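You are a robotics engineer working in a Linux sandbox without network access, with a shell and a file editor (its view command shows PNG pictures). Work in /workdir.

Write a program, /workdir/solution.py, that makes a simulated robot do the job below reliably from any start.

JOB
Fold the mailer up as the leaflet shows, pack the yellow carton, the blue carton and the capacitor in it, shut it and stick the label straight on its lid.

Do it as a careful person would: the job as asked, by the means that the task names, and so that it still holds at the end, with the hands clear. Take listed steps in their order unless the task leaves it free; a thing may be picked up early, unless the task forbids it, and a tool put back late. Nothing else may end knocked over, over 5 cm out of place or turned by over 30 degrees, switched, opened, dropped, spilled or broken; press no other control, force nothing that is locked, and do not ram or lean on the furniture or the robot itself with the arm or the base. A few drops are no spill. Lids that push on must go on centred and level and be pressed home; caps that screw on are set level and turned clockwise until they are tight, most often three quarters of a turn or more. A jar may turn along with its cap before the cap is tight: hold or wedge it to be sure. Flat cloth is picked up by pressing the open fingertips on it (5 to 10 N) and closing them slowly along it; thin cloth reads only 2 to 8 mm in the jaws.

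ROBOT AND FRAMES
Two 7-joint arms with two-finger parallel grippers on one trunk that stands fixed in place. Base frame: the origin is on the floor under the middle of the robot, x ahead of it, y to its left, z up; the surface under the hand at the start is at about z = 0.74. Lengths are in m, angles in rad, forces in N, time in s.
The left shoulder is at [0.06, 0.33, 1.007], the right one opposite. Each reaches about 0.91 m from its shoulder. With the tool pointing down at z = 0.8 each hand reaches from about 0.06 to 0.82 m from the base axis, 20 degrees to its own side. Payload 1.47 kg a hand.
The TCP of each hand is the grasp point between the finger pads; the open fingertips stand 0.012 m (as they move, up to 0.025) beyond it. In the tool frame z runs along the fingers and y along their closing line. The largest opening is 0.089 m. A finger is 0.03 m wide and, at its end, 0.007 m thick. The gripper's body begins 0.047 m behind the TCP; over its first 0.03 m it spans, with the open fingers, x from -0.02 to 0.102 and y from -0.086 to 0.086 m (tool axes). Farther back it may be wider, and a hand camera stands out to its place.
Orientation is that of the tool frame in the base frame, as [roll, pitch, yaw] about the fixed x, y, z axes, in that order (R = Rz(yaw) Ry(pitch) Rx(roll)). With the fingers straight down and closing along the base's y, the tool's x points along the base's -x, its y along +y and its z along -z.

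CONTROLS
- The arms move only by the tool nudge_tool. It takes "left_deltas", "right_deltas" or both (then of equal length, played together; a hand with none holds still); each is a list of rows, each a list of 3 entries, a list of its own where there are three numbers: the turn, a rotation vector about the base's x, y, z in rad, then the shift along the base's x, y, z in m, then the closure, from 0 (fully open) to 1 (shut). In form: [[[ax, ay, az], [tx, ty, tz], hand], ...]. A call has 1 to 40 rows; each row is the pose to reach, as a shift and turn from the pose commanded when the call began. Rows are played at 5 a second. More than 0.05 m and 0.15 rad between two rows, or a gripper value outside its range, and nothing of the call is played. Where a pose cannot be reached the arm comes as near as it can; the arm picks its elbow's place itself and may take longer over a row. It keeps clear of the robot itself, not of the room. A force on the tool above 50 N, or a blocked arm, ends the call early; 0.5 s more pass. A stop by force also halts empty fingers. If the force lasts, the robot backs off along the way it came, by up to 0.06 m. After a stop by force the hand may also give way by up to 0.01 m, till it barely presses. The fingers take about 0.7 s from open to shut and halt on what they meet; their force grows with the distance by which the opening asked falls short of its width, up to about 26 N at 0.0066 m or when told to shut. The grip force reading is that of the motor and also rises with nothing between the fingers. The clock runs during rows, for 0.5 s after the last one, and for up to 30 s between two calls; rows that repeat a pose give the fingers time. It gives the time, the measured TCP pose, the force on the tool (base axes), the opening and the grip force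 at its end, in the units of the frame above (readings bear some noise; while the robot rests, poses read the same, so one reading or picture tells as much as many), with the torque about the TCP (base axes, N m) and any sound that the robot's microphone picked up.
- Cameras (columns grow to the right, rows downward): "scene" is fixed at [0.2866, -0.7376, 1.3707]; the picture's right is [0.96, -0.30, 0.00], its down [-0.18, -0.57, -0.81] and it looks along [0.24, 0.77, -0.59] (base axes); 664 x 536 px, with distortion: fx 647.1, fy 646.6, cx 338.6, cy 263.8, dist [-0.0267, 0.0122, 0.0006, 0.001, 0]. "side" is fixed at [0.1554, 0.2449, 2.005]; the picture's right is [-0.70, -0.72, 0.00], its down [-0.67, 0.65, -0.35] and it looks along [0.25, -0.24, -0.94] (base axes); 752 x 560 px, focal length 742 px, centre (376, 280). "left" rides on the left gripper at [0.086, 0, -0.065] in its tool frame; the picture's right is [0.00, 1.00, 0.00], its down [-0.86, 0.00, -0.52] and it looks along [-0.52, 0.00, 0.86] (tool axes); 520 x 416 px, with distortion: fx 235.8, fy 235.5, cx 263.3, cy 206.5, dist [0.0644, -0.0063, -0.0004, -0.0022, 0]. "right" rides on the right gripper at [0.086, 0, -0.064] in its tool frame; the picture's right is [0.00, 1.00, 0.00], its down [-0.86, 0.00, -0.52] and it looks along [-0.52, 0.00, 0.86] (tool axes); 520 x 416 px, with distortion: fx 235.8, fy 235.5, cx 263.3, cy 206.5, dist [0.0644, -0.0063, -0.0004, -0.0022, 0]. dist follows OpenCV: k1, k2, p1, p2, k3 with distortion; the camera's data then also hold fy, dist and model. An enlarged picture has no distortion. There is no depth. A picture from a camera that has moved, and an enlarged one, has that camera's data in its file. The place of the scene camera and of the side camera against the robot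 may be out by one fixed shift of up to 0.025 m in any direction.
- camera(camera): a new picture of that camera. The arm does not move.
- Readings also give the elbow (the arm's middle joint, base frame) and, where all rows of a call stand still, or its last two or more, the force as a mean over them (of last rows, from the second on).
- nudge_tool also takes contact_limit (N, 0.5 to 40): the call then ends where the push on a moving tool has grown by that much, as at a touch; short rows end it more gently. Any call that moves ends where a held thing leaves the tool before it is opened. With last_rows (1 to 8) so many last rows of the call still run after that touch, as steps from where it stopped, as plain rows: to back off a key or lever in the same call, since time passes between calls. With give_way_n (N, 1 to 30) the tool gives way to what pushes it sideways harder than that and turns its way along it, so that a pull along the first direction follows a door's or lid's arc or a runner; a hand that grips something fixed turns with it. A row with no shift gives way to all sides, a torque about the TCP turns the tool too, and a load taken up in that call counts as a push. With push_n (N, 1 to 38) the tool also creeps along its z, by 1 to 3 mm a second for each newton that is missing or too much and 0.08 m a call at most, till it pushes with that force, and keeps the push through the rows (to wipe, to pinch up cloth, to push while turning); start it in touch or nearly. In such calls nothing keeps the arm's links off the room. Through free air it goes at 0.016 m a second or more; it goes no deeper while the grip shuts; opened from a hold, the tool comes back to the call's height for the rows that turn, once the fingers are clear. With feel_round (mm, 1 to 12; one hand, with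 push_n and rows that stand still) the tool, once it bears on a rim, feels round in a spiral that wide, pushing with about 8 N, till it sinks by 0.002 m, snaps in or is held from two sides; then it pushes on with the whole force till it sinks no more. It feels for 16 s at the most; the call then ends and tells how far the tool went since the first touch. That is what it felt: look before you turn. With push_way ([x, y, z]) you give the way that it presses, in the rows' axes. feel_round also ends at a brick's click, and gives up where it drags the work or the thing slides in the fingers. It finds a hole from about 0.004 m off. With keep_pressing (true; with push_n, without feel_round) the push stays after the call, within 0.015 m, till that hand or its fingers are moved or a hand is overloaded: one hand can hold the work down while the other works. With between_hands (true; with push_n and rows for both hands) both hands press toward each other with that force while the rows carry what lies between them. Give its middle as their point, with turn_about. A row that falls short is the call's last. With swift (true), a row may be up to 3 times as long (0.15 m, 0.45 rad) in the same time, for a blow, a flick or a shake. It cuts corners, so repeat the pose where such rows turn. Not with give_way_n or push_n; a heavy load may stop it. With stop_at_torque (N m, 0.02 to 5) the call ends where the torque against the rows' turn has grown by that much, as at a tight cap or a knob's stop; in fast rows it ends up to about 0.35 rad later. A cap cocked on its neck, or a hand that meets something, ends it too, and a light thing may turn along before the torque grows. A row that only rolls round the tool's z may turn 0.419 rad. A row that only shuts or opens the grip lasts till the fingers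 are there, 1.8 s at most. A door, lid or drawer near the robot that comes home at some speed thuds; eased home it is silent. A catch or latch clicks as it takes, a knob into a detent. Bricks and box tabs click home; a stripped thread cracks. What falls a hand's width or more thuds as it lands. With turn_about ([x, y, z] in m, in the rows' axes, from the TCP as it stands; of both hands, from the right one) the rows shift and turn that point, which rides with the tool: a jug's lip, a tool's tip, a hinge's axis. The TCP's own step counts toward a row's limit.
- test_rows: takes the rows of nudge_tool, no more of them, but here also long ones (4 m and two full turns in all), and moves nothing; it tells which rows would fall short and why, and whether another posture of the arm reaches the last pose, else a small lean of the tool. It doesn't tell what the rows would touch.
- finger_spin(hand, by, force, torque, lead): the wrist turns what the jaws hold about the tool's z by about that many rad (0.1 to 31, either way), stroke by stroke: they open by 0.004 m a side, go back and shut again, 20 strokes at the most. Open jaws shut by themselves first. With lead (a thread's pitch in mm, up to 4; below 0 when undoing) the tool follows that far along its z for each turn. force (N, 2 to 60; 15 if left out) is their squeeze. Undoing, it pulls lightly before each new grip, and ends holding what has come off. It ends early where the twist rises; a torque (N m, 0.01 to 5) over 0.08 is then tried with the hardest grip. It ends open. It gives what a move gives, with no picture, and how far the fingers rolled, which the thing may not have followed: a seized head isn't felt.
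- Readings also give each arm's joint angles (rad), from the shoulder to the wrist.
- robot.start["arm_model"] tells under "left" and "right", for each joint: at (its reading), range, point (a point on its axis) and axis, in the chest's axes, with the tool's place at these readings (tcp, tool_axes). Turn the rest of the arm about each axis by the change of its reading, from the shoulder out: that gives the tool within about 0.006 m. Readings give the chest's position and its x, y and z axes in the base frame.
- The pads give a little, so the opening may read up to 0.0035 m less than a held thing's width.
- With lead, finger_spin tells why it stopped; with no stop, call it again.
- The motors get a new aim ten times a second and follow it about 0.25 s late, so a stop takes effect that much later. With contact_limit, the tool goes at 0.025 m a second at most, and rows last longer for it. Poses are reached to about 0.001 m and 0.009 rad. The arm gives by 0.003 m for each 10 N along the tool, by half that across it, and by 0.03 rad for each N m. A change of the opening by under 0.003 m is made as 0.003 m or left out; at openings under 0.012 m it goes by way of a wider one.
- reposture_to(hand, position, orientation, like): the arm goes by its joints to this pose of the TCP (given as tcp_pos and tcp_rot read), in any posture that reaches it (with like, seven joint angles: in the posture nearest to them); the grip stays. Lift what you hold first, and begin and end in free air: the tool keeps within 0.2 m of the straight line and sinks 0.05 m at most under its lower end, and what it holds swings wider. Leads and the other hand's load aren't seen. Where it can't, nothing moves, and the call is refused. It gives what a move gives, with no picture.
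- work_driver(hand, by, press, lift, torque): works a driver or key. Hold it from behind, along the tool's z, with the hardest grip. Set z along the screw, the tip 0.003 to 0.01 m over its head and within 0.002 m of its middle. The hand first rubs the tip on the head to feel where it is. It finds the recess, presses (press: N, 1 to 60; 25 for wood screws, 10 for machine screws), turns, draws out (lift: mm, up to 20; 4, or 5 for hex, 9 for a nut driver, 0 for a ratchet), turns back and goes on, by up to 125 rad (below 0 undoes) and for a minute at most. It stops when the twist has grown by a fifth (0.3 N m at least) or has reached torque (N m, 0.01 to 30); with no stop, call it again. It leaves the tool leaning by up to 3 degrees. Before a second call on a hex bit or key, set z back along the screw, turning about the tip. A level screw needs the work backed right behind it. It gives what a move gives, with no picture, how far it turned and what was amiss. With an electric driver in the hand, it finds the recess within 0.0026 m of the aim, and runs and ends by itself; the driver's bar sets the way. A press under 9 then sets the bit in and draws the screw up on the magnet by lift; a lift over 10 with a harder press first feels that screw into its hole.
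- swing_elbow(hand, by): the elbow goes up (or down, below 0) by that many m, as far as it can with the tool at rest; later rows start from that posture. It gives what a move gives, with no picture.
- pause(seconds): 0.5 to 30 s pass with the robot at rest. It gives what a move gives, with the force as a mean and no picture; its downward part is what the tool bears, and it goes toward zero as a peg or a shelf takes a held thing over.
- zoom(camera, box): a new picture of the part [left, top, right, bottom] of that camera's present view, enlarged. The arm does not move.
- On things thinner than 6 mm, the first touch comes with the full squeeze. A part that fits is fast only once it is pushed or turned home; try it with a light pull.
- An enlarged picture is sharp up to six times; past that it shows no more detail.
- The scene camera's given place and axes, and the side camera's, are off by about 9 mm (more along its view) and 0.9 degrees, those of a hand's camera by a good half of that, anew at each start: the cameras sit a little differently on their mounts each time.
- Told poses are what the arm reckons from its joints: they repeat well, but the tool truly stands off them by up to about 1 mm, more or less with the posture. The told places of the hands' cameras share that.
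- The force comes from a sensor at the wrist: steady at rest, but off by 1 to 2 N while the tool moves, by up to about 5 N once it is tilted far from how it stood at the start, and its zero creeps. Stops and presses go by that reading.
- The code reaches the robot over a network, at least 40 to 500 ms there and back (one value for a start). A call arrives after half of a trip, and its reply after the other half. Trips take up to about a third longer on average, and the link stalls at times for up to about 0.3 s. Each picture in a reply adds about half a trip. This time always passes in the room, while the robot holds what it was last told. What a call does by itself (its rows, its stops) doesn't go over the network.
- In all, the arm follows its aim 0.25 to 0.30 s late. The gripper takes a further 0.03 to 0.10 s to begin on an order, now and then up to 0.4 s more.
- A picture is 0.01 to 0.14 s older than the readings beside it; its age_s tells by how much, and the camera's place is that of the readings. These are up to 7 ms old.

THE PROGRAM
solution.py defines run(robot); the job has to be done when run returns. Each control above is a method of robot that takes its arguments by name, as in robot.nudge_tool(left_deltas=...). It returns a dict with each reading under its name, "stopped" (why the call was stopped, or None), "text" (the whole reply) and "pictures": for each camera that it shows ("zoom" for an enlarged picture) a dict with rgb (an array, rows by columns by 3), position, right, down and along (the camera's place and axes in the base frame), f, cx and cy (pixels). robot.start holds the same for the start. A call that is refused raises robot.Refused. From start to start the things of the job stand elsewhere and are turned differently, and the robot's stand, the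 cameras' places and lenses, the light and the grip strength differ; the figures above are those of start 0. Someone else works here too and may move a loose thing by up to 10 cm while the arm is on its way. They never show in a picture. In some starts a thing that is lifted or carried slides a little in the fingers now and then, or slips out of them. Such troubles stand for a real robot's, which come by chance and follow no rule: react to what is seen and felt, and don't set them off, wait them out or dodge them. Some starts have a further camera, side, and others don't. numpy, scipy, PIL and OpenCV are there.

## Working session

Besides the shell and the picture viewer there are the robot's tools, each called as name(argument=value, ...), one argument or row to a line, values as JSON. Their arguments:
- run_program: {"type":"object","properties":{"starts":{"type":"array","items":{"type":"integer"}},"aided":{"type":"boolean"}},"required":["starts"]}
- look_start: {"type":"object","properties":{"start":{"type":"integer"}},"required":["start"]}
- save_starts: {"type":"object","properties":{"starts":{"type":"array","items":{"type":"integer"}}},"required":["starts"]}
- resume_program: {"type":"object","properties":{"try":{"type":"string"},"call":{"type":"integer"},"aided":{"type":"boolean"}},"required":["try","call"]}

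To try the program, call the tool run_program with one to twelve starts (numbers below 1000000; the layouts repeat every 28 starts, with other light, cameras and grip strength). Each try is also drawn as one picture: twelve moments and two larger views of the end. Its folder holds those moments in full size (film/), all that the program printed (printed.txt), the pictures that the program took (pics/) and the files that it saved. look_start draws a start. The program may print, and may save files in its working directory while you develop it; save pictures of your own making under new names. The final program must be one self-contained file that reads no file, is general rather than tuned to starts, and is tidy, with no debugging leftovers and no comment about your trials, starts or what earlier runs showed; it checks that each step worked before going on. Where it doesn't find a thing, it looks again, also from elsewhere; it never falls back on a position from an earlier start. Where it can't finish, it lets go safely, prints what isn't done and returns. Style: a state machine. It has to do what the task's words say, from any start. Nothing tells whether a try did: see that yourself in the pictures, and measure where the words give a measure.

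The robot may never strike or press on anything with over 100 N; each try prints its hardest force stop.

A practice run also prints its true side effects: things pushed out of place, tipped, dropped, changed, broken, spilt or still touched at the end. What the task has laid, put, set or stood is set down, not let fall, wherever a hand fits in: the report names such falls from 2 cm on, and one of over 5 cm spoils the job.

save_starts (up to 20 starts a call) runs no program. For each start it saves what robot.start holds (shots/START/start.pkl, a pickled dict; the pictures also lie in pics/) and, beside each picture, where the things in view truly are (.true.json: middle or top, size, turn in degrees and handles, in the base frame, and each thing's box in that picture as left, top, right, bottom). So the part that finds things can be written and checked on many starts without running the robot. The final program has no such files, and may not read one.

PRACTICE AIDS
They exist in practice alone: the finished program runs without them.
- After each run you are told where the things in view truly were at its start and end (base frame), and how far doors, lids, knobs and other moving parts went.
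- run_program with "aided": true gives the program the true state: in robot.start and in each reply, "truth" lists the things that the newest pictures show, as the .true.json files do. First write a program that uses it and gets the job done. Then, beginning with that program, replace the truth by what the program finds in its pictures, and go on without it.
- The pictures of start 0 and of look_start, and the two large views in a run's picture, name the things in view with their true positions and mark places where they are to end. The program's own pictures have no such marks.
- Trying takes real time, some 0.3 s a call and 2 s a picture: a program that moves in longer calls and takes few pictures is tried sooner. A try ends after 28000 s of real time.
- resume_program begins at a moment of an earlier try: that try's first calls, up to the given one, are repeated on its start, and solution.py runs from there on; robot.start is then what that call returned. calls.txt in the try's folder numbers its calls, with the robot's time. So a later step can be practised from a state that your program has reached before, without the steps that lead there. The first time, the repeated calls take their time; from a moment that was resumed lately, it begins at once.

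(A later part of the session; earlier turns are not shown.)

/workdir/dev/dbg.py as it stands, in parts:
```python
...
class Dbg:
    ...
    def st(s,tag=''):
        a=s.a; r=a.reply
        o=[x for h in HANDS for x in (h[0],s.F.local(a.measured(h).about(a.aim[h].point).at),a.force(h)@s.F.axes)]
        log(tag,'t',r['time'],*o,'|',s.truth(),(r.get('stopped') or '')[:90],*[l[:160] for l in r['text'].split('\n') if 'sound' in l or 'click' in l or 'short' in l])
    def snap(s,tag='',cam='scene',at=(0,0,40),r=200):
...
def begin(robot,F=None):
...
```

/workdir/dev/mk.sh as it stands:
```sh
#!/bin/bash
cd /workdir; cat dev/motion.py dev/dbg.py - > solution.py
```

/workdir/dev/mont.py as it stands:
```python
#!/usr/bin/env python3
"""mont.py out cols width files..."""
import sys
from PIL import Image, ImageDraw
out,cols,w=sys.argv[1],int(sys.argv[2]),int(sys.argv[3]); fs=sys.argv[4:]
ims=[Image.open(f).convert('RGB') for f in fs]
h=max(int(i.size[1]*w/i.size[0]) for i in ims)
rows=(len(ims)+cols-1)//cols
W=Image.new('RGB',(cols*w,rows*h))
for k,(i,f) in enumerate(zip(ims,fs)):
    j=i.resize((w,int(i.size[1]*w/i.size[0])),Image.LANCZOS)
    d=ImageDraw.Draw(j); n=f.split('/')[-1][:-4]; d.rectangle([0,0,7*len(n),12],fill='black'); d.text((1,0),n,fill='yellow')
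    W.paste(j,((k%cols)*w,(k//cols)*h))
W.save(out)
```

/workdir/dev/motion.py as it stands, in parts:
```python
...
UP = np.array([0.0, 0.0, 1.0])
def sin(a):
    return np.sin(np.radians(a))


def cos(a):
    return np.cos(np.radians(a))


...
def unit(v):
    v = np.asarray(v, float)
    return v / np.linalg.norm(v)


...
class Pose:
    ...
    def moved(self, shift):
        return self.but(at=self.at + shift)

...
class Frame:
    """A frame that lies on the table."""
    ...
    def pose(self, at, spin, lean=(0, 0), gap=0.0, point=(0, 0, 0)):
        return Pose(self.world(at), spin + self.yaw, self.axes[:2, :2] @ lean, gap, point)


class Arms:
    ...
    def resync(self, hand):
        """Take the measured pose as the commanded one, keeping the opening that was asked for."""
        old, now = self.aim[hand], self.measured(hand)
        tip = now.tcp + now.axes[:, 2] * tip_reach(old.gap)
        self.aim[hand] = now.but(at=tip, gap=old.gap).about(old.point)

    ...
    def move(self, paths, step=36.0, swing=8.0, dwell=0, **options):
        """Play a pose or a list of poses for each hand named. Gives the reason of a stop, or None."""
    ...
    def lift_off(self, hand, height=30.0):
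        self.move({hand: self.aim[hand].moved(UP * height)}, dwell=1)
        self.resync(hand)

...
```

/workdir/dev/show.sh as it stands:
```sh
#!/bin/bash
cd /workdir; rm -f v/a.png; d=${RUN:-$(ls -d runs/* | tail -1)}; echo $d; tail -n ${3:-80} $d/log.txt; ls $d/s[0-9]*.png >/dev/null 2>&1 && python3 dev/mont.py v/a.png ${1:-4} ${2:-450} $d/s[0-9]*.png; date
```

View /workdir/v/a.png

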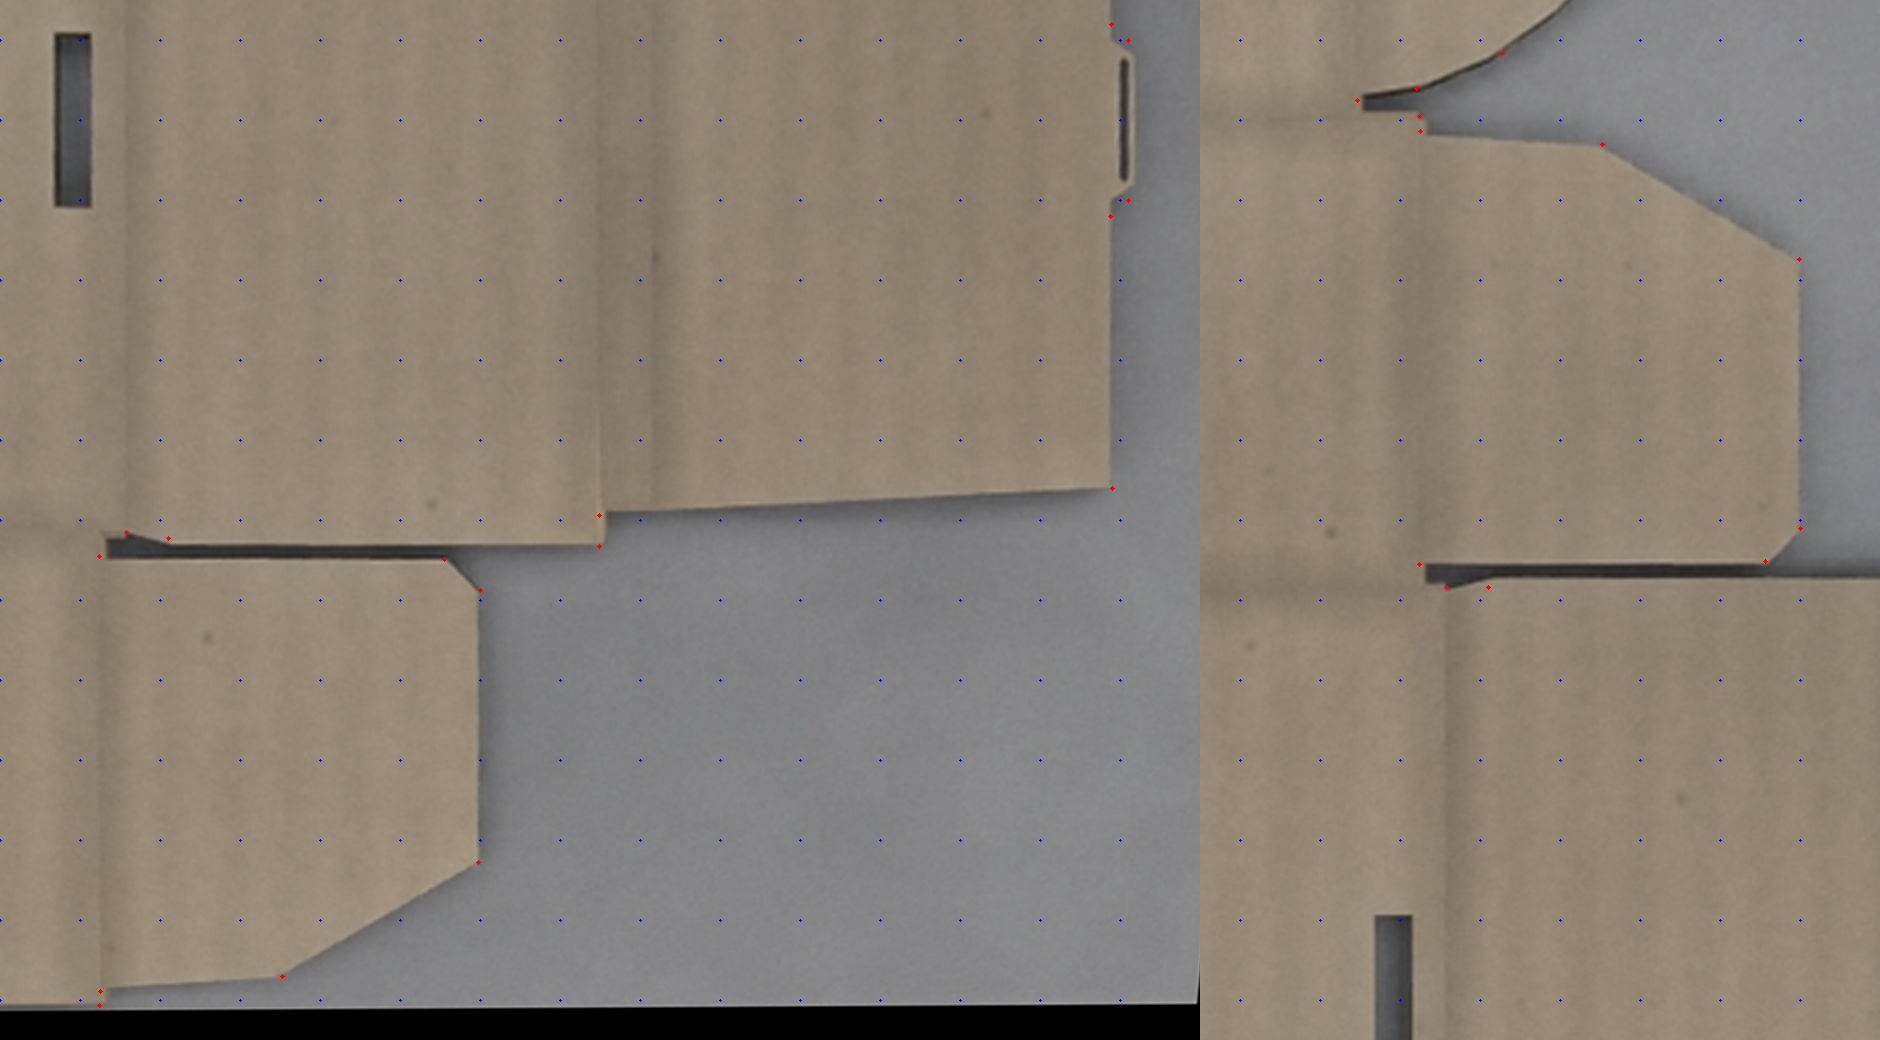

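```bash
cd /workdir
cat >> dev/dbg.py <<'EOF'
def hold(a,d,h,pose,n=30):
    a.move({h:[pose.moved(UP*40),pose.moved(UP*1.5)]})
    sh=np.array([60,330 if h=='left' else -330,0])-pose.at*[1,1,0]
    a.move({h:a.aim[h].moved(unit(sh)*0.3*n)},step=1.2,dwell=6,push_n=n,push_way=[0,0,-1],keep_pressing=True); d.st('hold')
def let_go(a,h,z=40):
    a.resync(h); a.lift_off(h,z)
EOF
dev/mk.sh <<'EOF'
def run(robot):
    a,d,go=begin(robot,Frame(514.8,-3,-89.43)); F=d.F; P=F.pose
    hold(a,d,'left',P((-20,15,3),-90,(-20,0),point=(0,6.5,0)))
    d.snap('hold')
    r=165
    def T(u,ph,dz=0): return P((u,51.6+r*cos(ph),r*sin(ph)+dz),270,(2,-12-.5*ph),point=(15,6.5,0))
    go('free',right=[T(76,0,80),T(76,0,6)],dwell=2)
    go('down',right=T(76,0,0),dwell=2)
    go('edge',right=T(66.5,0),step=3,dwell=2)
    for ph in (3,10,20,30,40):
        go('ph%d'%ph,right=T(66.5,ph),step=6,dwell=2)
    d.snap('a',at=(0,100,50))
    go('off',right=[T(66.5,25),T(80,25)],dwell=2,step=10)
    d.snap('b',at=(0,100,50))
    def S(ph,u=70,back=22):
        return P((u,51.6+175*cos(ph),175*sin(ph)),270,(45,-5),point=(15,9,-back))
    go('under',right=[S(25,110),S(8,110),S(8)],dwell=2)
    d.snap('c',at=(0,100,50))
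    for ph in (25,45,65,85):
        go('s%d'%ph,right=[S(ph-10),S(ph)],dwell=2)
    d.snap('d',at=(0,100,50))
    go('back',right=[S(70),S(55),S(35),S(35,110)],dwell=2)
    d.snap('e',at=(0,100,50))
EOF
```

```text
(no output)
```

resume_program(
  try="021_start24",
  call=27,
  aided=true,
)

```text
start 24: the program ran to its end; ended at 81 s after 24 calls; force stops 0; side effects: sp box is still touched; picture: runs/022_start24/film.png
truly, at the start (base frame, m): mailer middle [0.459, -0.003, 0.741], turned -90.0 degrees; yellow carton middle [0.593, 0.233, 0.749], turned 115.0 degrees; mailer inside top [0.463, -0.003, 0.743], turned -90.0 degrees; blue carton middle [0.627, 0.369, 0.748], turned -101.0 degrees; capacitor middle [0.706, 0.151, 0.749], turned 141.0 degrees; label middle [0.548, -0.341, 0.816], turned -77.0 degrees; mailer left inner wall middle [0.457, 0.177, 0.741], turned to -0.0 degrees (shut 90.0, open 0.0); mailer left wall top middle [0.458, 0.145, 0.741], turned to -0.0 degrees (shut 90.0, open 0.0); mailer left outer wall middle [0.458, 0.112, 0.741], turned to -0.0 degrees (shut 90.0, open 0.0); mailer right front ear middle [0.38, -0.109, 0.741], turned to -0.0 degrees (shut 90.0, open 0.0); mailer left front ear middle [0.378, 0.101, 0.741], turned to -0.0 degrees (shut 90.0, open 0.0); mailer right outer wall middle [0.459, -0.119, 0.741], turned to -0.0 degrees (shut 90.0, open 0.0); mailer front wall middle [0.378, -0.004, 0.741], turned to -0.0 degrees (shut 90.0, open 0.0); mailer right wall top middle [0.459, -0.152, 0.741], turned to -0.0 degrees (shut 90.0, open 0.0); mailer left back ear middle [0.537, 0.102, 0.741], turned to 0.0 degrees (shut 90.0, open 0.0); mailer right inner wall middle [0.46, -0.184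, 0.741], turned to -0.0 degrees (shut 90.0, open 0.0)
truly, at the end (base frame, m): mailer middle [0.515, -0.004, 0.741], turned -88.0 degrees; yellow carton middle [0.593, 0.233, 0.749], turned 115.0 degrees; mailer inside top [0.519, -0.004, 0.743], turned -88.0 degrees; blue carton middle [0.627, 0.369, 0.748], turned -101.0 degrees; capacitor middle [0.706, 0.151, 0.749], turned 141.0 degrees; label middle [0.548, -0.341, 0.816], turned -77.0 degrees; mailer back wall middle [0.597, -0.002, 0.742], turned to 0.5 degrees (shut 90.0, open 0.0); mailer left outer wall middle [0.512, 0.112, 0.742], turned to 0.2 degrees (shut 90.0, open 0.0); mailer front wall middle [0.435, -0.006, 0.742], turned to 0.2 degrees (shut 90.0, open 0.0); mailer left back ear middle [0.592, 0.103, 0.742], turned to 0.0 degrees (shut 90.0, open 0.0); mailer right lid wing middle [0.678, -0.095, 0.742], turned to 0.5 degrees (shut 90.0, open 0.0); mailer left front ear middle [0.433, 0.099, 0.742], turned to 0.3 degrees (shut 90.0, open 0.0); mailer left wall top middle [0.511, 0.145, 0.742], turned to -0.0 degrees (shut 90.0, open 0.0); mailer right outer wall middle [0.518, -0.119, 0.742], turned to 0.4 degrees (shut 90.0, open 0.0); mailer right back ear middle [0.598, -0.106, 0.742], turned to 0.3 degrees (shut 90.0, open 0.0); mailer lid middle [0.676, 0.001, 0.742], turned to -0.8 degrees (shut 90.0, open 0.0)
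truly, parts that move: mailer left inner wall turns from 90 (shut) to 0 (open) degrees: -0 at the start, -0 to -0 on the way, -0 at the end; mailer left wall top turns from 90 (shut) to 0 (open) degrees: -0 at the start, -0 to -0 on the way, -0 at the end; mailer left outer wall turns from 90 (shut) to 0 (open) degrees: -0 at the start, -0 to 0.2 on the way, 0.2 at the end; mailer right front ear turns from 90 (shut) to 0 (open) degrees: -0 at the start, -0 to 0.3 on the way, 0.3 at the end; mailer left front ear turns from 90 (shut) to 0 (open) degrees: -0 at the start, -0 to 0.3 on the way, 0.3 at the end; mailer right outer wall turns from 90 (shut) to 0 (open) degrees: -0 at the start, -0 to 0.4 on the way, 0.4 at the end; mailer front wall turns from 90 (shut) to 0 (open) degrees: -0 at the start, -0 to 0.2 on the way, 0.2 at the end; mailer right wall top turns from 90 (shut) to 0 (open) degrees: -0 at the start, -0 to -0 on the way, 0 at the end
```

```bash
cd /workdir && dev/show.sh 3 520
```

```text
runs/022_start24
hold t 44.9 l [-19.6, 15.1, 1.0] [0.2, -3.2, 29.9] r [261.2, -96.1, 250.0] [-0.0, -0.1, 0.0] | M[1, -1, 1] y-1 t0 
   snap hold M[1, -1, 1] y-1 t0
free t 49.8 l [-19.6, 15.2, 1.0] [0.1, -3.4, 30.4] r [76.2, 216.4, 5.9] [-0.1, 0.1, 0.0] | M[1, -1, 1] y-1 t0 
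down t 51.1 l [-19.6, 15.2, 1.0] [0.2, -3.4, 30.4] r [76.2, 216.8, 0.2] [-0.3, -0.1, 0.4] | M[1, -1, 1] y-1 t0 
edge t 53.0 l [-19.7, 15.2, 1.0] [0.1, -3.3, 30.4] r [70.9, 217.4, 0.4] [4.1, -0.9, 0.8] | M[1, -1, 1] y0 t0 
ph3 t 54.5 l [-19.7, 15.3, 1.0] [0.0, -3.4, 30.4] r [70.5, 217.7, 7.9] [3.7, 0.5, -0.4] | M[1, -1, 1] y0 t0 B=2 lid=1 
ph10 t 56.5 l [-19.8, 15.4, 1.0] [0.0, -3.3, 30.4] r [70.2, 215.1, 27.7] [2.9, 1.1, -0.4] | M[1, -1, 1] y0 t0 B=6 lid=4 
ph20 t 58.8 l [-19.8, 15.4, 1.0] [-0.0, -3.1, 30.4] r [66.8, 207.2, 56.6] [-0.3, -0.1, 0.4] | M[1, -1, 1] y0 t0 B=1 lid=-1 
ph30 t 61.1 l [-19.8, 15.4, 1.0] [0.0, -3.0, 30.3] r [66.5, 194.8, 82.9] [-0.4, -0.0, 0.4] | M[1, -1, 1] y0 t0 B=1 lid=-1 
ph40 t 63.4 l [-19.8, 15.4, 1.0] [0.0, -3.0, 30.3] r [66.9, 178.3, 106.1] [-0.4, -0.0, 0.4] | M[1, -1, 1] y0 t0 B=1 lid=-1 
   snap a M[1, -1, 1] y0 t0 B=1 lid=-1
off t 66.4 l [-19.8, 15.5, 1.0] [0.1, -2.9, 30.3] r [80.2, 201.8, 70.0] [-0.2, -0.1, 0.4] | M[1, -1, 1] y0 t0 B=1 lid=-1 
   snap b M[1, -1, 1] y0 t0 B=1 lid=-1
under t 70.1 l [-20.0, 15.8, 1.0] [0.0, -2.5, 29.6] r [75.3, 227.5, 25.3] [5.7, 0.5, 2.2] | M[1, 0, 1] y0 t0 lid=-1 
   snap c M[1, 0, 1] y0 t0 lid=-1
s25 t 72.1 l [-20.1, 15.9, 1.0] [-0.3, -2.3, 30.0] r [70.0, 210.6, 74.3] [0.1, 0.3, 0.7] | M[1, 0, 1] y1 t0 lid=-1 
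s45 t 73.8 l [-20.0, 15.9, 1.0] [-0.2, -2.2, 29.9] r [70.2, 175.5, 123.4] [-0.2, 0.3, 0.5] | M[1, 0, 1] y1 t0 lid=-1 
s65 t 76.1 l [-20.0, 15.9, 1.0] [-0.2, -2.1, 29.9] r [70.2, 126.3, 158.8] [-0.0, 0.5, 0.4] | M[1, 0, 1] y1 t0 lid=-1 
s85 t 77.6 l [-20.0, 15.9, 1.0] [-0.2, -2.0, 29.9] r [70.1, 67.7, 174.8] [-0.2, 0.2, 0.5] | M[1, 0, 1] y1 t0 lid=-1 
   snap d M[1, 0, 1] y1 t0 lid=-1
back t 80.9 l [-20.0, 16.0, 1.0] [-0.1, -2.1, 29.9] r [110.3, 196.3, 100.6] [0.0, 0.5, 0.4] | M[1, 0, 1] y1 t0 lid=-1 
   snap e M[1, 0, 1] y1 t0 lid=-1
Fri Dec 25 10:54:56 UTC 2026
```

View /workdir/v/a.png

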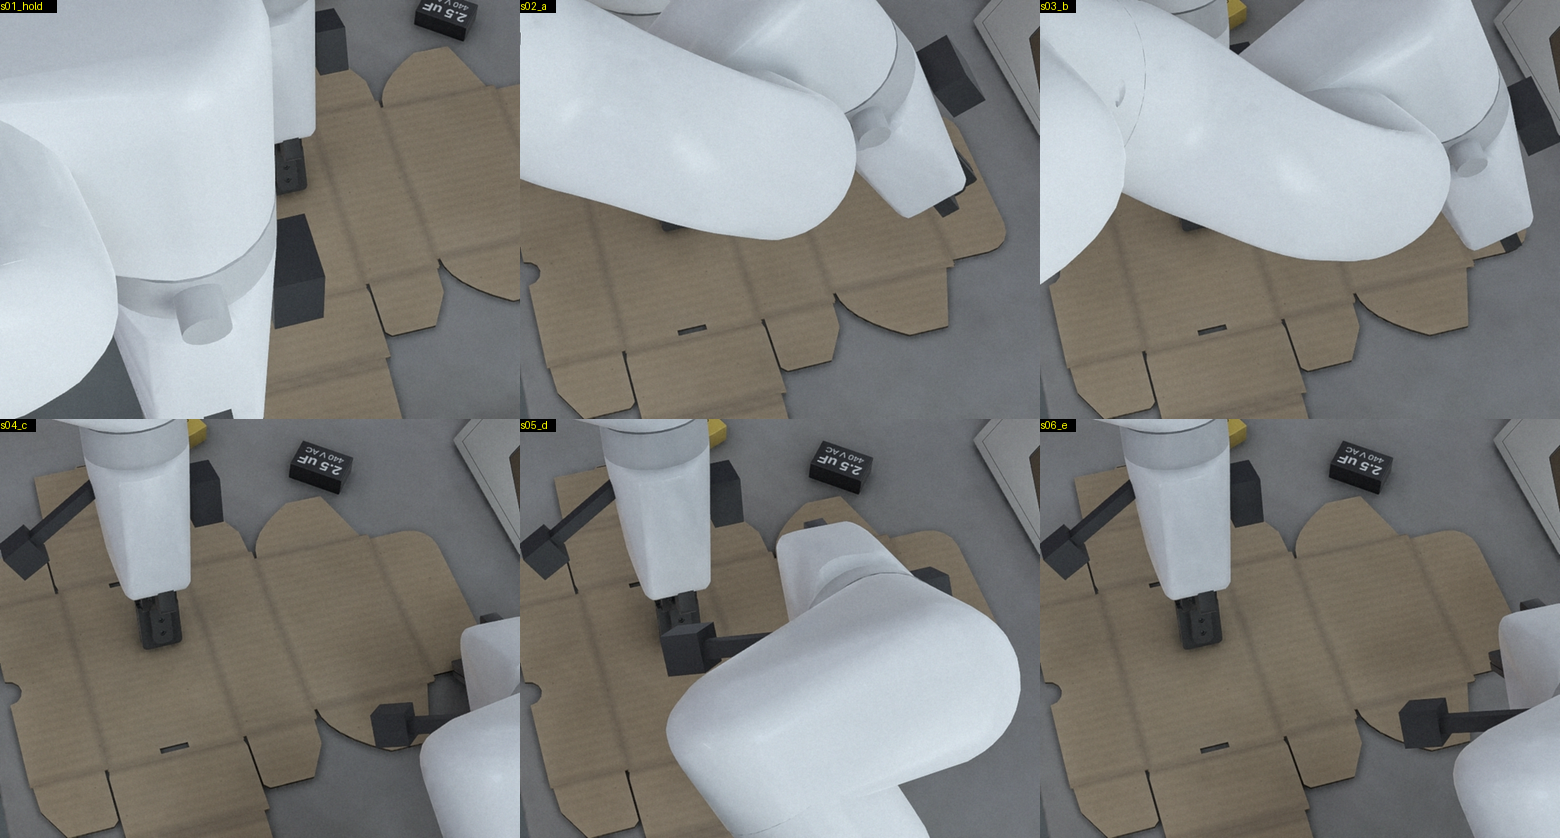

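```bash
cd /workdir && dev/mk.sh <<'EOF'
def run(robot):
    a,d,go=begin(robot,Frame(514.8,-3,-89.43)); F=d.F; P=F.pose
    hold(a,d,'left',P((0,0,3),-90,gap=89),34)
    d.snap('hold')
    r=168
    def T(u,ph,dz=0): return P((u,51.6+r*cos(ph),r*sin(ph)+dz),270,(2,-4-.6*max(0,ph-10)),point=(15,6.5,0))
    go('free',right=[T(76,0,80),T(76,0,6)],dwell=2)
    go('down',right=T(76,0,0),dwell=2)
    go('edge',right=T(63,0),step=4,dwell=1)
    go('ph20',right=[T(63,p) for p in (2,5,10,15,20)],dwell=1)
    go('ph40',right=[T(63,p) for p in (25,30,35,40)],dwell=1)
    d.snap('a',at=(0,100,50))
    go('off',right=[T(63,32),T(63,24),T(80,24)],dwell=2,step=10)
    d.snap('b',at=(0,100,50))
    def S(ph,u=70,back=22):
        return P((u,51.6+175*cos(ph),175*sin(ph)),270,(45,-5),point=(15,9,-back))
    go('under',right=[S(25,110),S(8,110),S(8)],dwell=2)
    d.snap('c',at=(0,100,50))
    for ph in (25,45,65,85):
        go('s%d'%ph,right=[S(ph-10),S(ph)],dwell=2)
    d.snap('d',at=(0,100,50))
    go('back',right=[S(70),S(55),S(35),S(35,110)],dwell=2)
    d.snap('e',at=(0,100,50))
    def E(al,ov,dz=0): return P((62,-51.6-(59-ov)*cos(al),(59-ov)*sin(al)+dz+ 1.0*sin(al)),270,(18,0),point=(-15,6.5,0))
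    go('front',right=[P((120,100,120),270,(18,0)),E(0,-6,90),E(0,-6,6),E(0,-6,0)],dwell=2)
    go('edge',right=E(0,7),step=4,dwell=1)
    for al in (15,30,45,60,75):
        go('a%d'%al,right=[E(x,7-4*sin(x)**2) for x in (al-10,al-5,al)],dwell=1)
    go('off',right=[E(75,-5),E(75,-5,30)],dwell=1)
    d.snap('f',at=(0,0,50))
EOF
```

```text
(no output)
```

resume_program(
  try="021_start24",
  call=27,
  aided=true,
)

```text
start 24: the program ran to its end; ended at 90 s after 30 calls; force stops 1, the hardest at 50 N; side effects: sp box is still touched; picture: runs/023_start24/film.png
truly, at the start (base frame, m): mailer middle [0.459, -0.003, 0.741], turned -90.0 degrees; yellow carton middle [0.593, 0.233, 0.749], turned 115.0 degrees; mailer inside top [0.463, -0.003, 0.743], turned -90.0 degrees; blue carton middle [0.627, 0.369, 0.748], turned -101.0 degrees; capacitor middle [0.706, 0.151, 0.749], turned 141.0 degrees; label middle [0.548, -0.341, 0.816], turned -77.0 degrees; mailer left inner wall middle [0.457, 0.177, 0.741], turned to -0.0 degrees (shut 90.0, open 0.0); mailer left wall top middle [0.458, 0.145, 0.741], turned to -0.0 degrees (shut 90.0, open 0.0); mailer left outer wall middle [0.458, 0.112, 0.741], turned to -0.0 degrees (shut 90.0, open 0.0); mailer right front ear middle [0.38, -0.109, 0.741], turned to -0.0 degrees (shut 90.0, open 0.0); mailer left front ear middle [0.378, 0.101, 0.741], turned to -0.0 degrees (shut 90.0, open 0.0); mailer right outer wall middle [0.459, -0.119, 0.741], turned to -0.0 degrees (shut 90.0, open 0.0); mailer front wall middle [0.378, -0.004, 0.741], turned to -0.0 degrees (shut 90.0, open 0.0); mailer right wall top middle [0.459, -0.152, 0.741], turned to -0.0 degrees (shut 90.0, open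 0.0); mailer left back ear middle [0.537, 0.102, 0.741], turned to 0.0 degrees (shut 90.0, open 0.0); mailer right inner wall middle [0.46, -0.184, 0.741], turned to -0.0 degrees (shut 90.0, open 0.0)
truly, at the end (base frame, m): mailer middle [0.518, -0.001, 0.741], turned -86.0 degrees; yellow carton middle [0.593, 0.233, 0.749], turned 115.0 degrees; mailer inside top [0.522, -0.001, 0.743], turned -86.0 degrees; blue carton middle [0.627, 0.369, 0.748], turned -101.0 degrees; capacitor middle [0.706, 0.151, 0.749], turned 141.0 degrees; label middle [0.548, -0.341, 0.816], turned -77.0 degrees; mailer front wall middle [0.437, -0.007, 0.742], turned to 0.2 degrees (shut 90.0, open 0.0); mailer back wall middle [0.599, 0.004, 0.742], turned to 0.0 degrees (shut 90.0, open 0.0); mailer left outer wall middle [0.509, 0.114, 0.742], turned to 0.3 degrees (shut 90.0, open 0.0); mailer right front ear middle [0.446, -0.112, 0.742], turned to 0.3 degrees (shut 90.0, open 0.0); mailer right outer wall middle [0.526, -0.117, 0.742], turned to 0.0 degrees (shut 90.0, open 0.0); mailer left front ear middle [0.431, 0.097, 0.742], turned to 0.5 degrees (shut 90.0, open 0.0); mailer left back ear middle [0.589, 0.109, 0.742], turned to 0.0 degrees (shut 90.0, open 0.0); mailer right back ear middle [0.605, -0.1, 0.742], turned to 0.3 degrees (shut 90.0, open 0.0); mailer left wall top middle [0.507, 0.146, 0.742], turned to -0.0 degrees (shut 90.0, open 0.0); mailer right wall top middle [0.528, -0.149, 0.742], turned to 0.0 degrees (shut 90.0, open 0.0)
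truly, parts that move: mailer left inner wall turns from 90 (shut) to 0 (open) degrees: -0 at the start, -0 to -0 on the way, -0 at the end; mailer left wall top turns from 90 (shut) to 0 (open) degrees: -0 at the start, -0 to -0 on the way, -0 at the end; mailer left outer wall turns from 90 (shut) to 0 (open) degrees: -0 at the start, -0 to 0.3 on the way, 0.3 at the end; mailer right front ear turns from 90 (shut) to 0 (open) degrees: -0 at the start, -0 to 0.3 on the way, 0.3 at the end; mailer left front ear turns from 90 (shut) to 0 (open) degrees: -0 at the start, -0 to 0.5 on the way, 0.5 at the end; mailer right outer wall turns from 90 (shut) to 0 (open) degrees: -0 at the start, -0 to 0.1 on the way, 0 at the end; mailer front wall turns from 90 (shut) to 0 (open) degrees: -0 at the start, -0 to 0.4 on the way, 0.2 at the end; mailer right wall top turns from 90 (shut) to 0 (open) degrees: -0 at the start, -0 to -0 on the way, 0 at the end
```

```bash
cd /workdir && dev/show.sh 4 400
```

```text
runs/023_start24
hold t 45.1 l [-0.4, 0.8, 2.8] [-2.3, -1.4, 33.7] r [261.2, -96.1, 250.0] [-0.1, 0.0, -0.0] | M[1, -1, 1] y0 t0 
   snap hold M[1, -1, 1] y0 t0
free t 49.9 l [-0.6, 0.9, 2.7] [-2.8, -1.9, 34.4] r [76.3, 219.7, 6.4] [-0.2, 0.1, -0.1] | M[1, -1, 1] y0 t0 
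down t 51.3 l [-0.6, 0.9, 2.7] [-2.7, -1.9, 34.3] r [76.1, 219.8, 0.2] [-0.2, -0.0, 0.1] | M[1, -1, 1] y0 t0 
edge t 53.0 l [-0.8, 1.3, 2.7] [-2.8, -1.5, 34.1] r [68.9, 220.9, 0.2] [6.2, 0.4, 0.8] | M[1, 0, 1] y0 t0 
ph20 t 55.0 l [-1.3, 1.4, 2.7] [-2.9, -1.2, 34.1] r [67.3, 211.1, 56.8] [3.8, 1.8, -0.6] | M[1, 0, 1] y0 t0 B=12 lid=9 
ph40 t 57.4 l [-1.3, 1.4, 2.7] [-3.1, -1.2, 34.0] r [63.0, 180.8, 107.8] [-0.2, -0.1, 0.4] | M[1, 0, 1] y0 t0 
   snap a M[1, 0, 1] y0 t0
off t 60.6 l [-1.3, 1.4, 2.7] [-3.1, -1.2, 33.9] r [80.4, 206.5, 68.4] [-0.1, 0.0, 0.0] | M[1, 0, 1] y0 t0 tuck=1 
   snap b M[1, 0, 1] y0 t0 tuck=1
under t 64.0 l [-1.4, 1.5, 4.2] [-6.7, -5.1, 59.0] r [75.2, 226.8, 25.3] [4.2, 1.6, 1.9] | M[0, -1, 1] y1 t0 stopped in row 12 (left hand): the force on the tool passed its limit at 50 N (the reading
   snap c M[0, -1, 1] y1 t0
s25 t 66.0 l [-1.0, 1.9, 4.0] [0.1, -1.2, 3.0] r [71.2, 211.4, 73.4] [-0.1, 0.4, 0.6] | M[0, -1, 1] y1 t0 
s45 t 67.5 l [-1.0, 2.0, 4.0] [0.1, -0.9, 2.9] r [70.9, 176.4, 123.0] [-0.1, 0.2, 0.7] | M[0, -1, 1] y1 t0 
s65 t 69.8 l [-1.2, 2.0, 4.0] [-0.0, -0.8, 3.0] r [71.2, 126.5, 158.9] [-0.1, 0.4, 0.5] | M[0, -1, 1] y1 t0 
s85 t 71.3 l [-1.2, 2.0, 4.0] [0.0, -0.4, 2.9] r [71.3, 67.0, 174.3] [0.0, 0.2, 0.6] | M[0, -1, 1] y1 t0 
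   snap d M[0, -1, 1] y1 t0
back t 74.5 l [-1.3, 2.0, 4.0] [0.0, -0.3, 2.9] r [110.7, 195.4, 100.5] [-0.0, 0.5, 0.2] | M[0, -1, 1] y1 t0 
   snap e M[0, -1, 1] y1 t0
front t 79.1 l [-1.5, 1.9, 4.0] [0.1, -0.0, 2.8] r [63.6, -116.2, 3.5] [3.0, -2.8, 12.1] | M[0, -1, 1] y1 t0 
edge t 80.9 l [-1.7, 2.6, 3.9] [0.1, 0.8, 2.7] r [61.9, -106.3, 3.7] [2.0, -8.3, 13.0] | M[-1, 1, 1] y2 t0 
a15 t 82.4 l [-1.7, 2.9, 3.8] [-0.1, 0.9, 2.9] r [63.6, -101.6, 14.0] [0.0, 0.4, 0.3] | M[-2, 3, 1] y3 t0 
a30 t 83.9 l [-1.7, 2.7, 3.8] [0.0, 0.8, 3.1] r [63.3, -96.5, 27.0] [0.1, 0.3, -0.1] | M[-2, 3, 1] y3 t0 
a45 t 85.4 l [-1.7, 2.7, 3.8] [-0.1, 0.8, 3.1] r [63.9, -88.8, 38.7] [-0.2, 0.2, 0.2] | M[-2, 3, 1] y3 t0 
a60 t 86.9 l [-1.7, 2.7, 3.8] [-0.2, 0.6, 3.1] r [63.4, -78.6, 48.4] [-0.2, 0.4, 0.0] | M[-2, 3, 1] y3 t0 
a75 t 88.4 l [-1.7, 2.7, 3.8] [-0.2, 0.7, 3.2] r [63.2, -66.0, 54.9] [-0.1, 0.3, 0.2] | M[-2, 3, 1] y3 t0 
off t 89.7 l [-1.7, 2.6, 3.7] [-0.1, 0.7, 3.1] r [63.5, -67.2, 93.1] [-0.1, 0.2, 0.0] | M[-2, 3, 1] y3 t0 
   snap f M[-2, 3, 1] y3 t0
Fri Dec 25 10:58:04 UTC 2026
```

View /workdir/v/a.png

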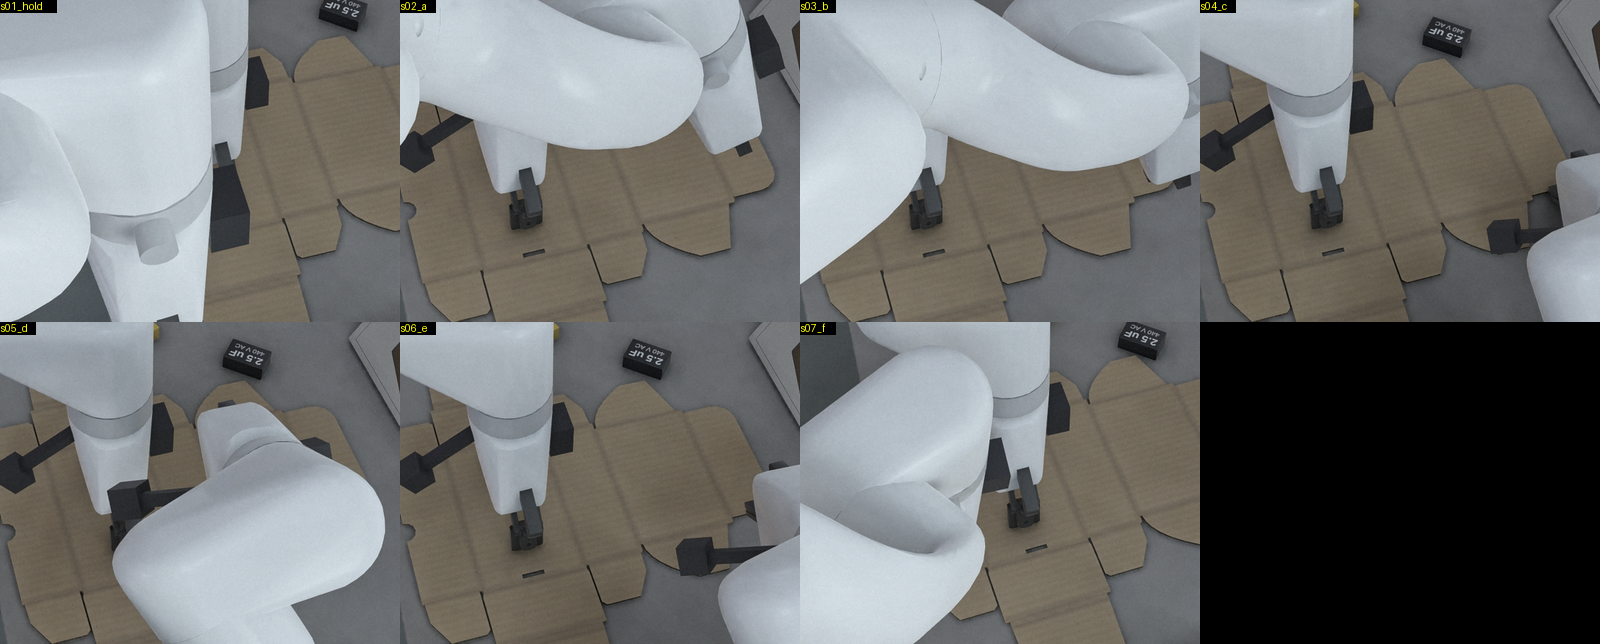

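```bash
cd /workdir
sed -i 's/(r.get(.stopped.) or ..)\[:90\]/(r.get("stopped") or "")[:200]/' dev/dbg.py
dev/mk.sh <<'EOF'
def run(robot):
    a,d,go=begin(robot,Frame(514.8,-3,-89.43)); F=d.F; P=F.pose
    hold(a,d,'left',P((0,88,3),-90,gap=89),25)
    d.snap('hold')
    def G(ph,ov,dz=0): return P((25,51.6-(162.2-ov)*cos(ph),(162.2-ov)*sin(ph)+dz),270,(0,-1),point=(-15,0,0))
    go('free',right=[G(0,-6,120),G(0,-6,6),G(0,-6,.5)],dwell=2)
    go('edge',right=G(0,6.5,.5),step=4,dwell=1)
    ov=lambda p:6.5-4*sin(p)**2
    go('ph20',right=[G(p,ov(p),.5) for p in (2,5,10,15,20)],dwell=1)
    go('ph40',right=[G(p,ov(p),.5) for p in (25,30,35,40)],dwell=1)
    d.snap('a',at=(0,0,50))
    go('off',right=[G(p,ov(p)) for p in (32,24,16)]+[G(16,-8),G(16,-8,90)],dwell=1)
    let_go(a,'left',50)
    hold(a,d,'left',P((0,0,3),-90,gap=89),25)
    d.snap('b',at=(0,100,50))
    def S(ph,u=70,back=22):
        return P((u,51.6+175*cos(ph),175*sin(ph)),270,(45,-5),point=(15,9,-back))
    go('under',right=[P((150,-50,150),270),S(30,160),S(30,110),S(8,110),S(8)],dwell=2)
    d.snap('c',at=(0,100,50))
    for ph in (25,45,65,85):
        go('s%d'%ph,right=[S(ph-10),S(ph)],dwell=2)
    d.snap('d',at=(0,100,50))
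    go('back',right=[S(70),S(55),S(35),S(35,160)],dwell=2)
    d.snap('e',at=(0,100,50))
    def E(al,ov,dz=0): return P((62,-51.6-(59-ov)*cos(al),(59-ov)*sin(al)+dz),270,(18,0),point=(-15,-6.5,0))
    go('front',right=[P((180,0,120),270,(18,0)),E(0,-6,90),E(0,-6,6),E(0,-6,0)],dwell=2)
    go('edge',right=E(0,7),step=4,dwell=1)
    for al in (15,30,45,60,75):
        go('a%d'%al,right=[E(x,7-4*sin(x)**2) for x in (al-10,al-5,al)],dwell=1)
    go('off',right=[E(75,-5),E(75,-5,30)],dwell=1)
    d.snap('f',at=(0,0,50))
EOF
```

```text
(no output)
```

resume_program(
  try="021_start24",
  call=27,
  aided=true,
)

```text
start 24: the program ran to its end; ended at 96 s after 32 calls; force stops 1, the hardest at 50 N; side effects: sp box is still touched; picture: runs/024_start24/film.png
truly, at the start (base frame, m): mailer middle [0.459, -0.003, 0.741], turned -90.0 degrees; yellow carton middle [0.593, 0.233, 0.749], turned 115.0 degrees; mailer inside top [0.463, -0.003, 0.743], turned -90.0 degrees; blue carton middle [0.627, 0.369, 0.748], turned -101.0 degrees; capacitor middle [0.706, 0.151, 0.749], turned 141.0 degrees; label middle [0.548, -0.341, 0.816], turned -77.0 degrees; mailer left inner wall middle [0.457, 0.177, 0.741], turned to -0.0 degrees (shut 90.0, open 0.0); mailer left wall top middle [0.458, 0.145, 0.741], turned to -0.0 degrees (shut 90.0, open 0.0); mailer left outer wall middle [0.458, 0.112, 0.741], turned to -0.0 degrees (shut 90.0, open 0.0); mailer right front ear middle [0.38, -0.109, 0.741], turned to -0.0 degrees (shut 90.0, open 0.0); mailer left front ear middle [0.378, 0.101, 0.741], turned to -0.0 degrees (shut 90.0, open 0.0); mailer right outer wall middle [0.459, -0.119, 0.741], turned to -0.0 degrees (shut 90.0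, open 0.0); mailer front wall middle [0.378, -0.004, 0.741], turned to -0.0 degrees (shut 90.0, open 0.0); mailer right wall top middle [0.459, -0.152, 0.741], turned to -0.0 degrees (shut 90.0, open 0.0); mailer left back ear middle [0.537, 0.102, 0.741], turned to 0.0 degrees (shut 90.0, open 0.0); mailer right inner wall middle [0.46, -0.184, 0.741], turned to -0.0 degrees (shut 90.0, open 0.0)
truly, at the end (base frame, m): mailer middle [0.515, 0.0, 0.741], turned -87.0 degrees; yellow carton middle [0.593, 0.233, 0.749], turned 115.0 degrees; mailer inside top [0.519, 0.0, 0.743], turned -87.0 degrees; blue carton middle [0.627, 0.369, 0.748], turned -101.0 degrees; capacitor middle [0.706, 0.151, 0.749], turned 141.0 degrees; label middle [0.548, -0.341, 0.816], turned -77.0 degrees; mailer back wall middle [0.591, 0.004, 0.757], turned to 32.5 degrees (shut 90.0, open 0.0); mailer front wall middle [0.434, -0.005, 0.742], turned to 0.5 degrees (shut 90.0, open 0.0); mailer right outer wall middle [0.521, -0.116, 0.742], turned to 0.1 degrees (shut 90.0, open 0.0); mailer left outer wall middle [0.509, 0.115, 0.742], turned to 0.6 degrees (shut 90.0, open 0.0); mailer right front ear middle [0.441, -0.11, 0.742], turned to 0.2 degrees (shut 90.0, open 0.0); mailer right back ear middle [0.596, -0.101, 0.757], turned to 0.3 degrees (shut 90.0, open 0.0); mailer left back ear middle [0.584, 0.109, 0.757], turned to 0.2 degrees (shut 90.0, open 0.0); mailer left front ear middle [0.43, 0.1, 0.742], turned to 0.4 degrees (shut 90.0, open 0.0); mailer right wall top middle [0.523, -0.148, 0.742], turned to 0.0 degrees (shut 90.0, open 0.0); mailer lid middle [0.658, 0.008, 0.8], turned to 0.5 degrees (shut 90.0, open 0.0)
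truly, parts that move: mailer left inner wall turns from 90 (shut) to 0 (open) degrees: -0 at the start, -0 to -0 on the way, -0 at the end; mailer left wall top turns from 90 (shut) to 0 (open) degrees: -0 at the start, -0 to -0 on the way, -0 at the end; mailer left outer wall turns from 90 (shut) to 0 (open) degrees: -0 at the start, -0 to 2.8 on the way, 0.6 at the end; mailer right front ear turns from 90 (shut) to 0 (open) degrees: -0 at the start, -0 to 0.3 on the way, 0.2 at the end; mailer left front ear turns from 90 (shut) to 0 (open) degrees: -0 at the start, -0 to 0.4 on the way, 0.4 at the end; mailer right outer wall turns from 90 (shut) to 0 (open) degrees: -0 at the start, -0 to 2.6 on the way, 0.1 at the end; mailer front wall turns from 90 (shut) to 0 (open) degrees: -0 at the start, -0.1 to 9.3 on the way, 0.5 at the end; mailer right wall top turns from 90 (shut) to 0 (open) degrees: -0 at the start, -0 to -0 on the way, 0 at the end
```

```bash
cd /workdir && dev/show.sh 4 400
```

```text
runs/024_start24
hold t 44.7 l [-0.2, 88.6, 3.0] [-1.1, -1.9, 24.5] r [261.2, -96.0, 249.9] [0.0, -0.0, -0.0] | M[1, -1, 2] y0 t0 
   snap hold M[1, -1, 2] y0 t0
free t 49.2 l [-0.4, 88.6, 2.9] [-1.2, -1.8, 24.2] r [25.7, -116.4, 0.8] [-0.1, -0.0, 0.0] | M[1, -1, 2] y0 t0 
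edge t 50.9 l [-0.4, 88.9, 2.9] [-0.5, -0.3, 24.4] r [24.9, -110.1, 0.3] [0.5, -11.0, 4.8] | M[1, 0, 2] y0 t0 
ph20 t 52.8 l [-0.5, 89.3, 2.9] [-0.5, 0.9, 23.7] r [25.7, -100.3, 52.3] [1.7, -9.5, 1.5] | M[2, 2, 15] y0 t16 B=16 F=8 Lout=2 
ph40 t 54.5 l [-0.7, 89.8, 2.9] [-0.5, 2.0, 23.6] r [25.5, -72.0, 103.1] [2.1, -8.3, 4.8] | M[2, 11, 32] y0 t36 B=36 F=9 Lout=3 
   snap a M[2, 11, 32] y0 t36 B=36 F=9 Lout=3
off t 57.4 l [-0.8, 89.8, 2.8] [-1.6, 0.4, 25.5] r [25.0, -111.8, 137.1] [-0.2, -0.2, -0.1] | M[2, 2, 13] y0 t13 B=13 F=1 Lout=3 Rout=3 
hold t 64.3 l [0.5, -0.2, 2.9] [-0.9, -1.2, 24.4] r [25.0, -112.1, 137.2] [-0.1, -0.1, 0.2] | M[-1, -6, 1] y0 t0 B=12 F=1 
   snap b M[-1, -6, 1] y0 t0 B=12 F=1
under t 69.9 l [0.2, -0.2, 2.8] [-1.4, -1.1, 24.0] r [70.5, 225.3, 25.0] [0.4, 0.6, 2.7] | M[-1, -6, 1] y0 t0 B=12 F=1 
   snap c M[-1, -6, 1] y0 t0 B=12 F=1
s25 t 71.9 l [0.2, -0.2, 2.7] [-1.5, -1.2, 24.1] r [70.6, 210.6, 73.8] [1.5, 0.4, -0.1] | M[-1, -6, 1] y0 t0 B=22 F=1 lid=4 
s45 t 73.5 l [0.1, -0.1, 2.7] [-1.6, -1.2, 24.0] r [70.6, 175.7, 123.5] [1.7, 1.3, 0.1] | M[-1, -6, 1] y0 t0 B=36 tuck=1 F=1 lid=10 
s65 t 75.0 l [0.1, -0.1, 2.7] [-1.5, -1.2, 24.0] r [69.3, 125.9, 158.5] [0.5, 1.5, 0.6] | M[-1, -6, 1] y0 t0 B=56 tuck=2 F=1 lid=10 
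s85 t 76.5 l [0.1, -0.1, 2.7] [-1.6, -1.1, 24.0] r [70.1, 67.2, 174.3] [0.2, 1.3, 0.9] | M[-1, -6, 1] y0 t0 B=77 tuck=2 F=1 lid=10 
   snap d M[-1, -6, 1] y0 t0 B=77 tuck=2 F=1 lid=10
back t 79.9 l [0.1, -0.1, 2.7] [-1.9, -1.4, 24.5] r [159.9, 195.2, 100.8] [0.2, 0.5, 0.2] | M[-1, -6, 1] y0 t0 B=34 F=1 lid=1 
   snap e M[-1, -6, 1] y0 t0 B=34 F=1 lid=1
front t 84.9 l [0.2, 0.0, 2.6] [-1.9, -1.2, 24.4] r [62.1, -116.5, -0.1] [-0.2, 0.3, 0.0] | M[-1, -6, 1] y0 t0 B=34 F=1 lid=1 
edge t 86.8 l [0.1, 1.6, 3.7] [-0.2, -1.1, 3.0] r [62.5, -113.2, -0.5] [-0.1, 0.5, 0.3] | M[-2, -2, 1] y1 t0 B=33 Lout=1 stopped in row 5 (left hand): the force on the tool passed its limit at 50 N (the readings are from after the stop); the commanded pose is now the measured one
a15 t 88.3 l [-0.3, 1.8, 3.5] [-0.1, 0.6, 2.7] r [61.6, -102.4, 13.1] [-0.2, 0.2, 0.0] | M[-3, 0, 1] y2 t0 B=33 Lout=1 
a30 t 89.8 l [-0.3, 1.7, 3.5] [-0.3, 0.6, 2.9] r [62.0, -97.8, 26.5] [0.0, 0.3, 0.1] | M[-3, 0, 1] y2 t0 B=32 Lout=1 
a45 t 91.3 l [-0.3, 1.7, 3.5] [-0.4, 0.6, 2.8] r [61.6, -89.9, 38.1] [-0.2, 0.2, 0.0] | M[-3, 0, 1] y2 t0 B=32 Lout=1 
a60 t 92.8 l [-0.3, 1.7, 3.5] [-0.3, 0.6, 3.0] r [61.9, -79.5, 47.1] [0.0, 0.3, 0.4] | M[-3, 0, 1] y2 t0 B=32 Lout=1 
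a75 t 94.3 l [-0.3, 1.7, 3.5] [-0.3, 0.6, 2.9] r [61.2, -66.6, 53.4] [-0.2, 0.1, 0.0] | M[-3, 0, 1] y2 t0 B=32 Lout=1 
off t 95.7 l [-0.3, 1.6, 3.5] [-0.4, 0.6, 3.2] r [61.7, -68.8, 91.7] [0.1, 0.2, 0.2] | M[-3, 0, 1] y2 t0 B=32 Lout=1 
   snap f M[-3, 0, 1] y2 t0 B=32 Lout=1
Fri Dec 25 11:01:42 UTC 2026
```

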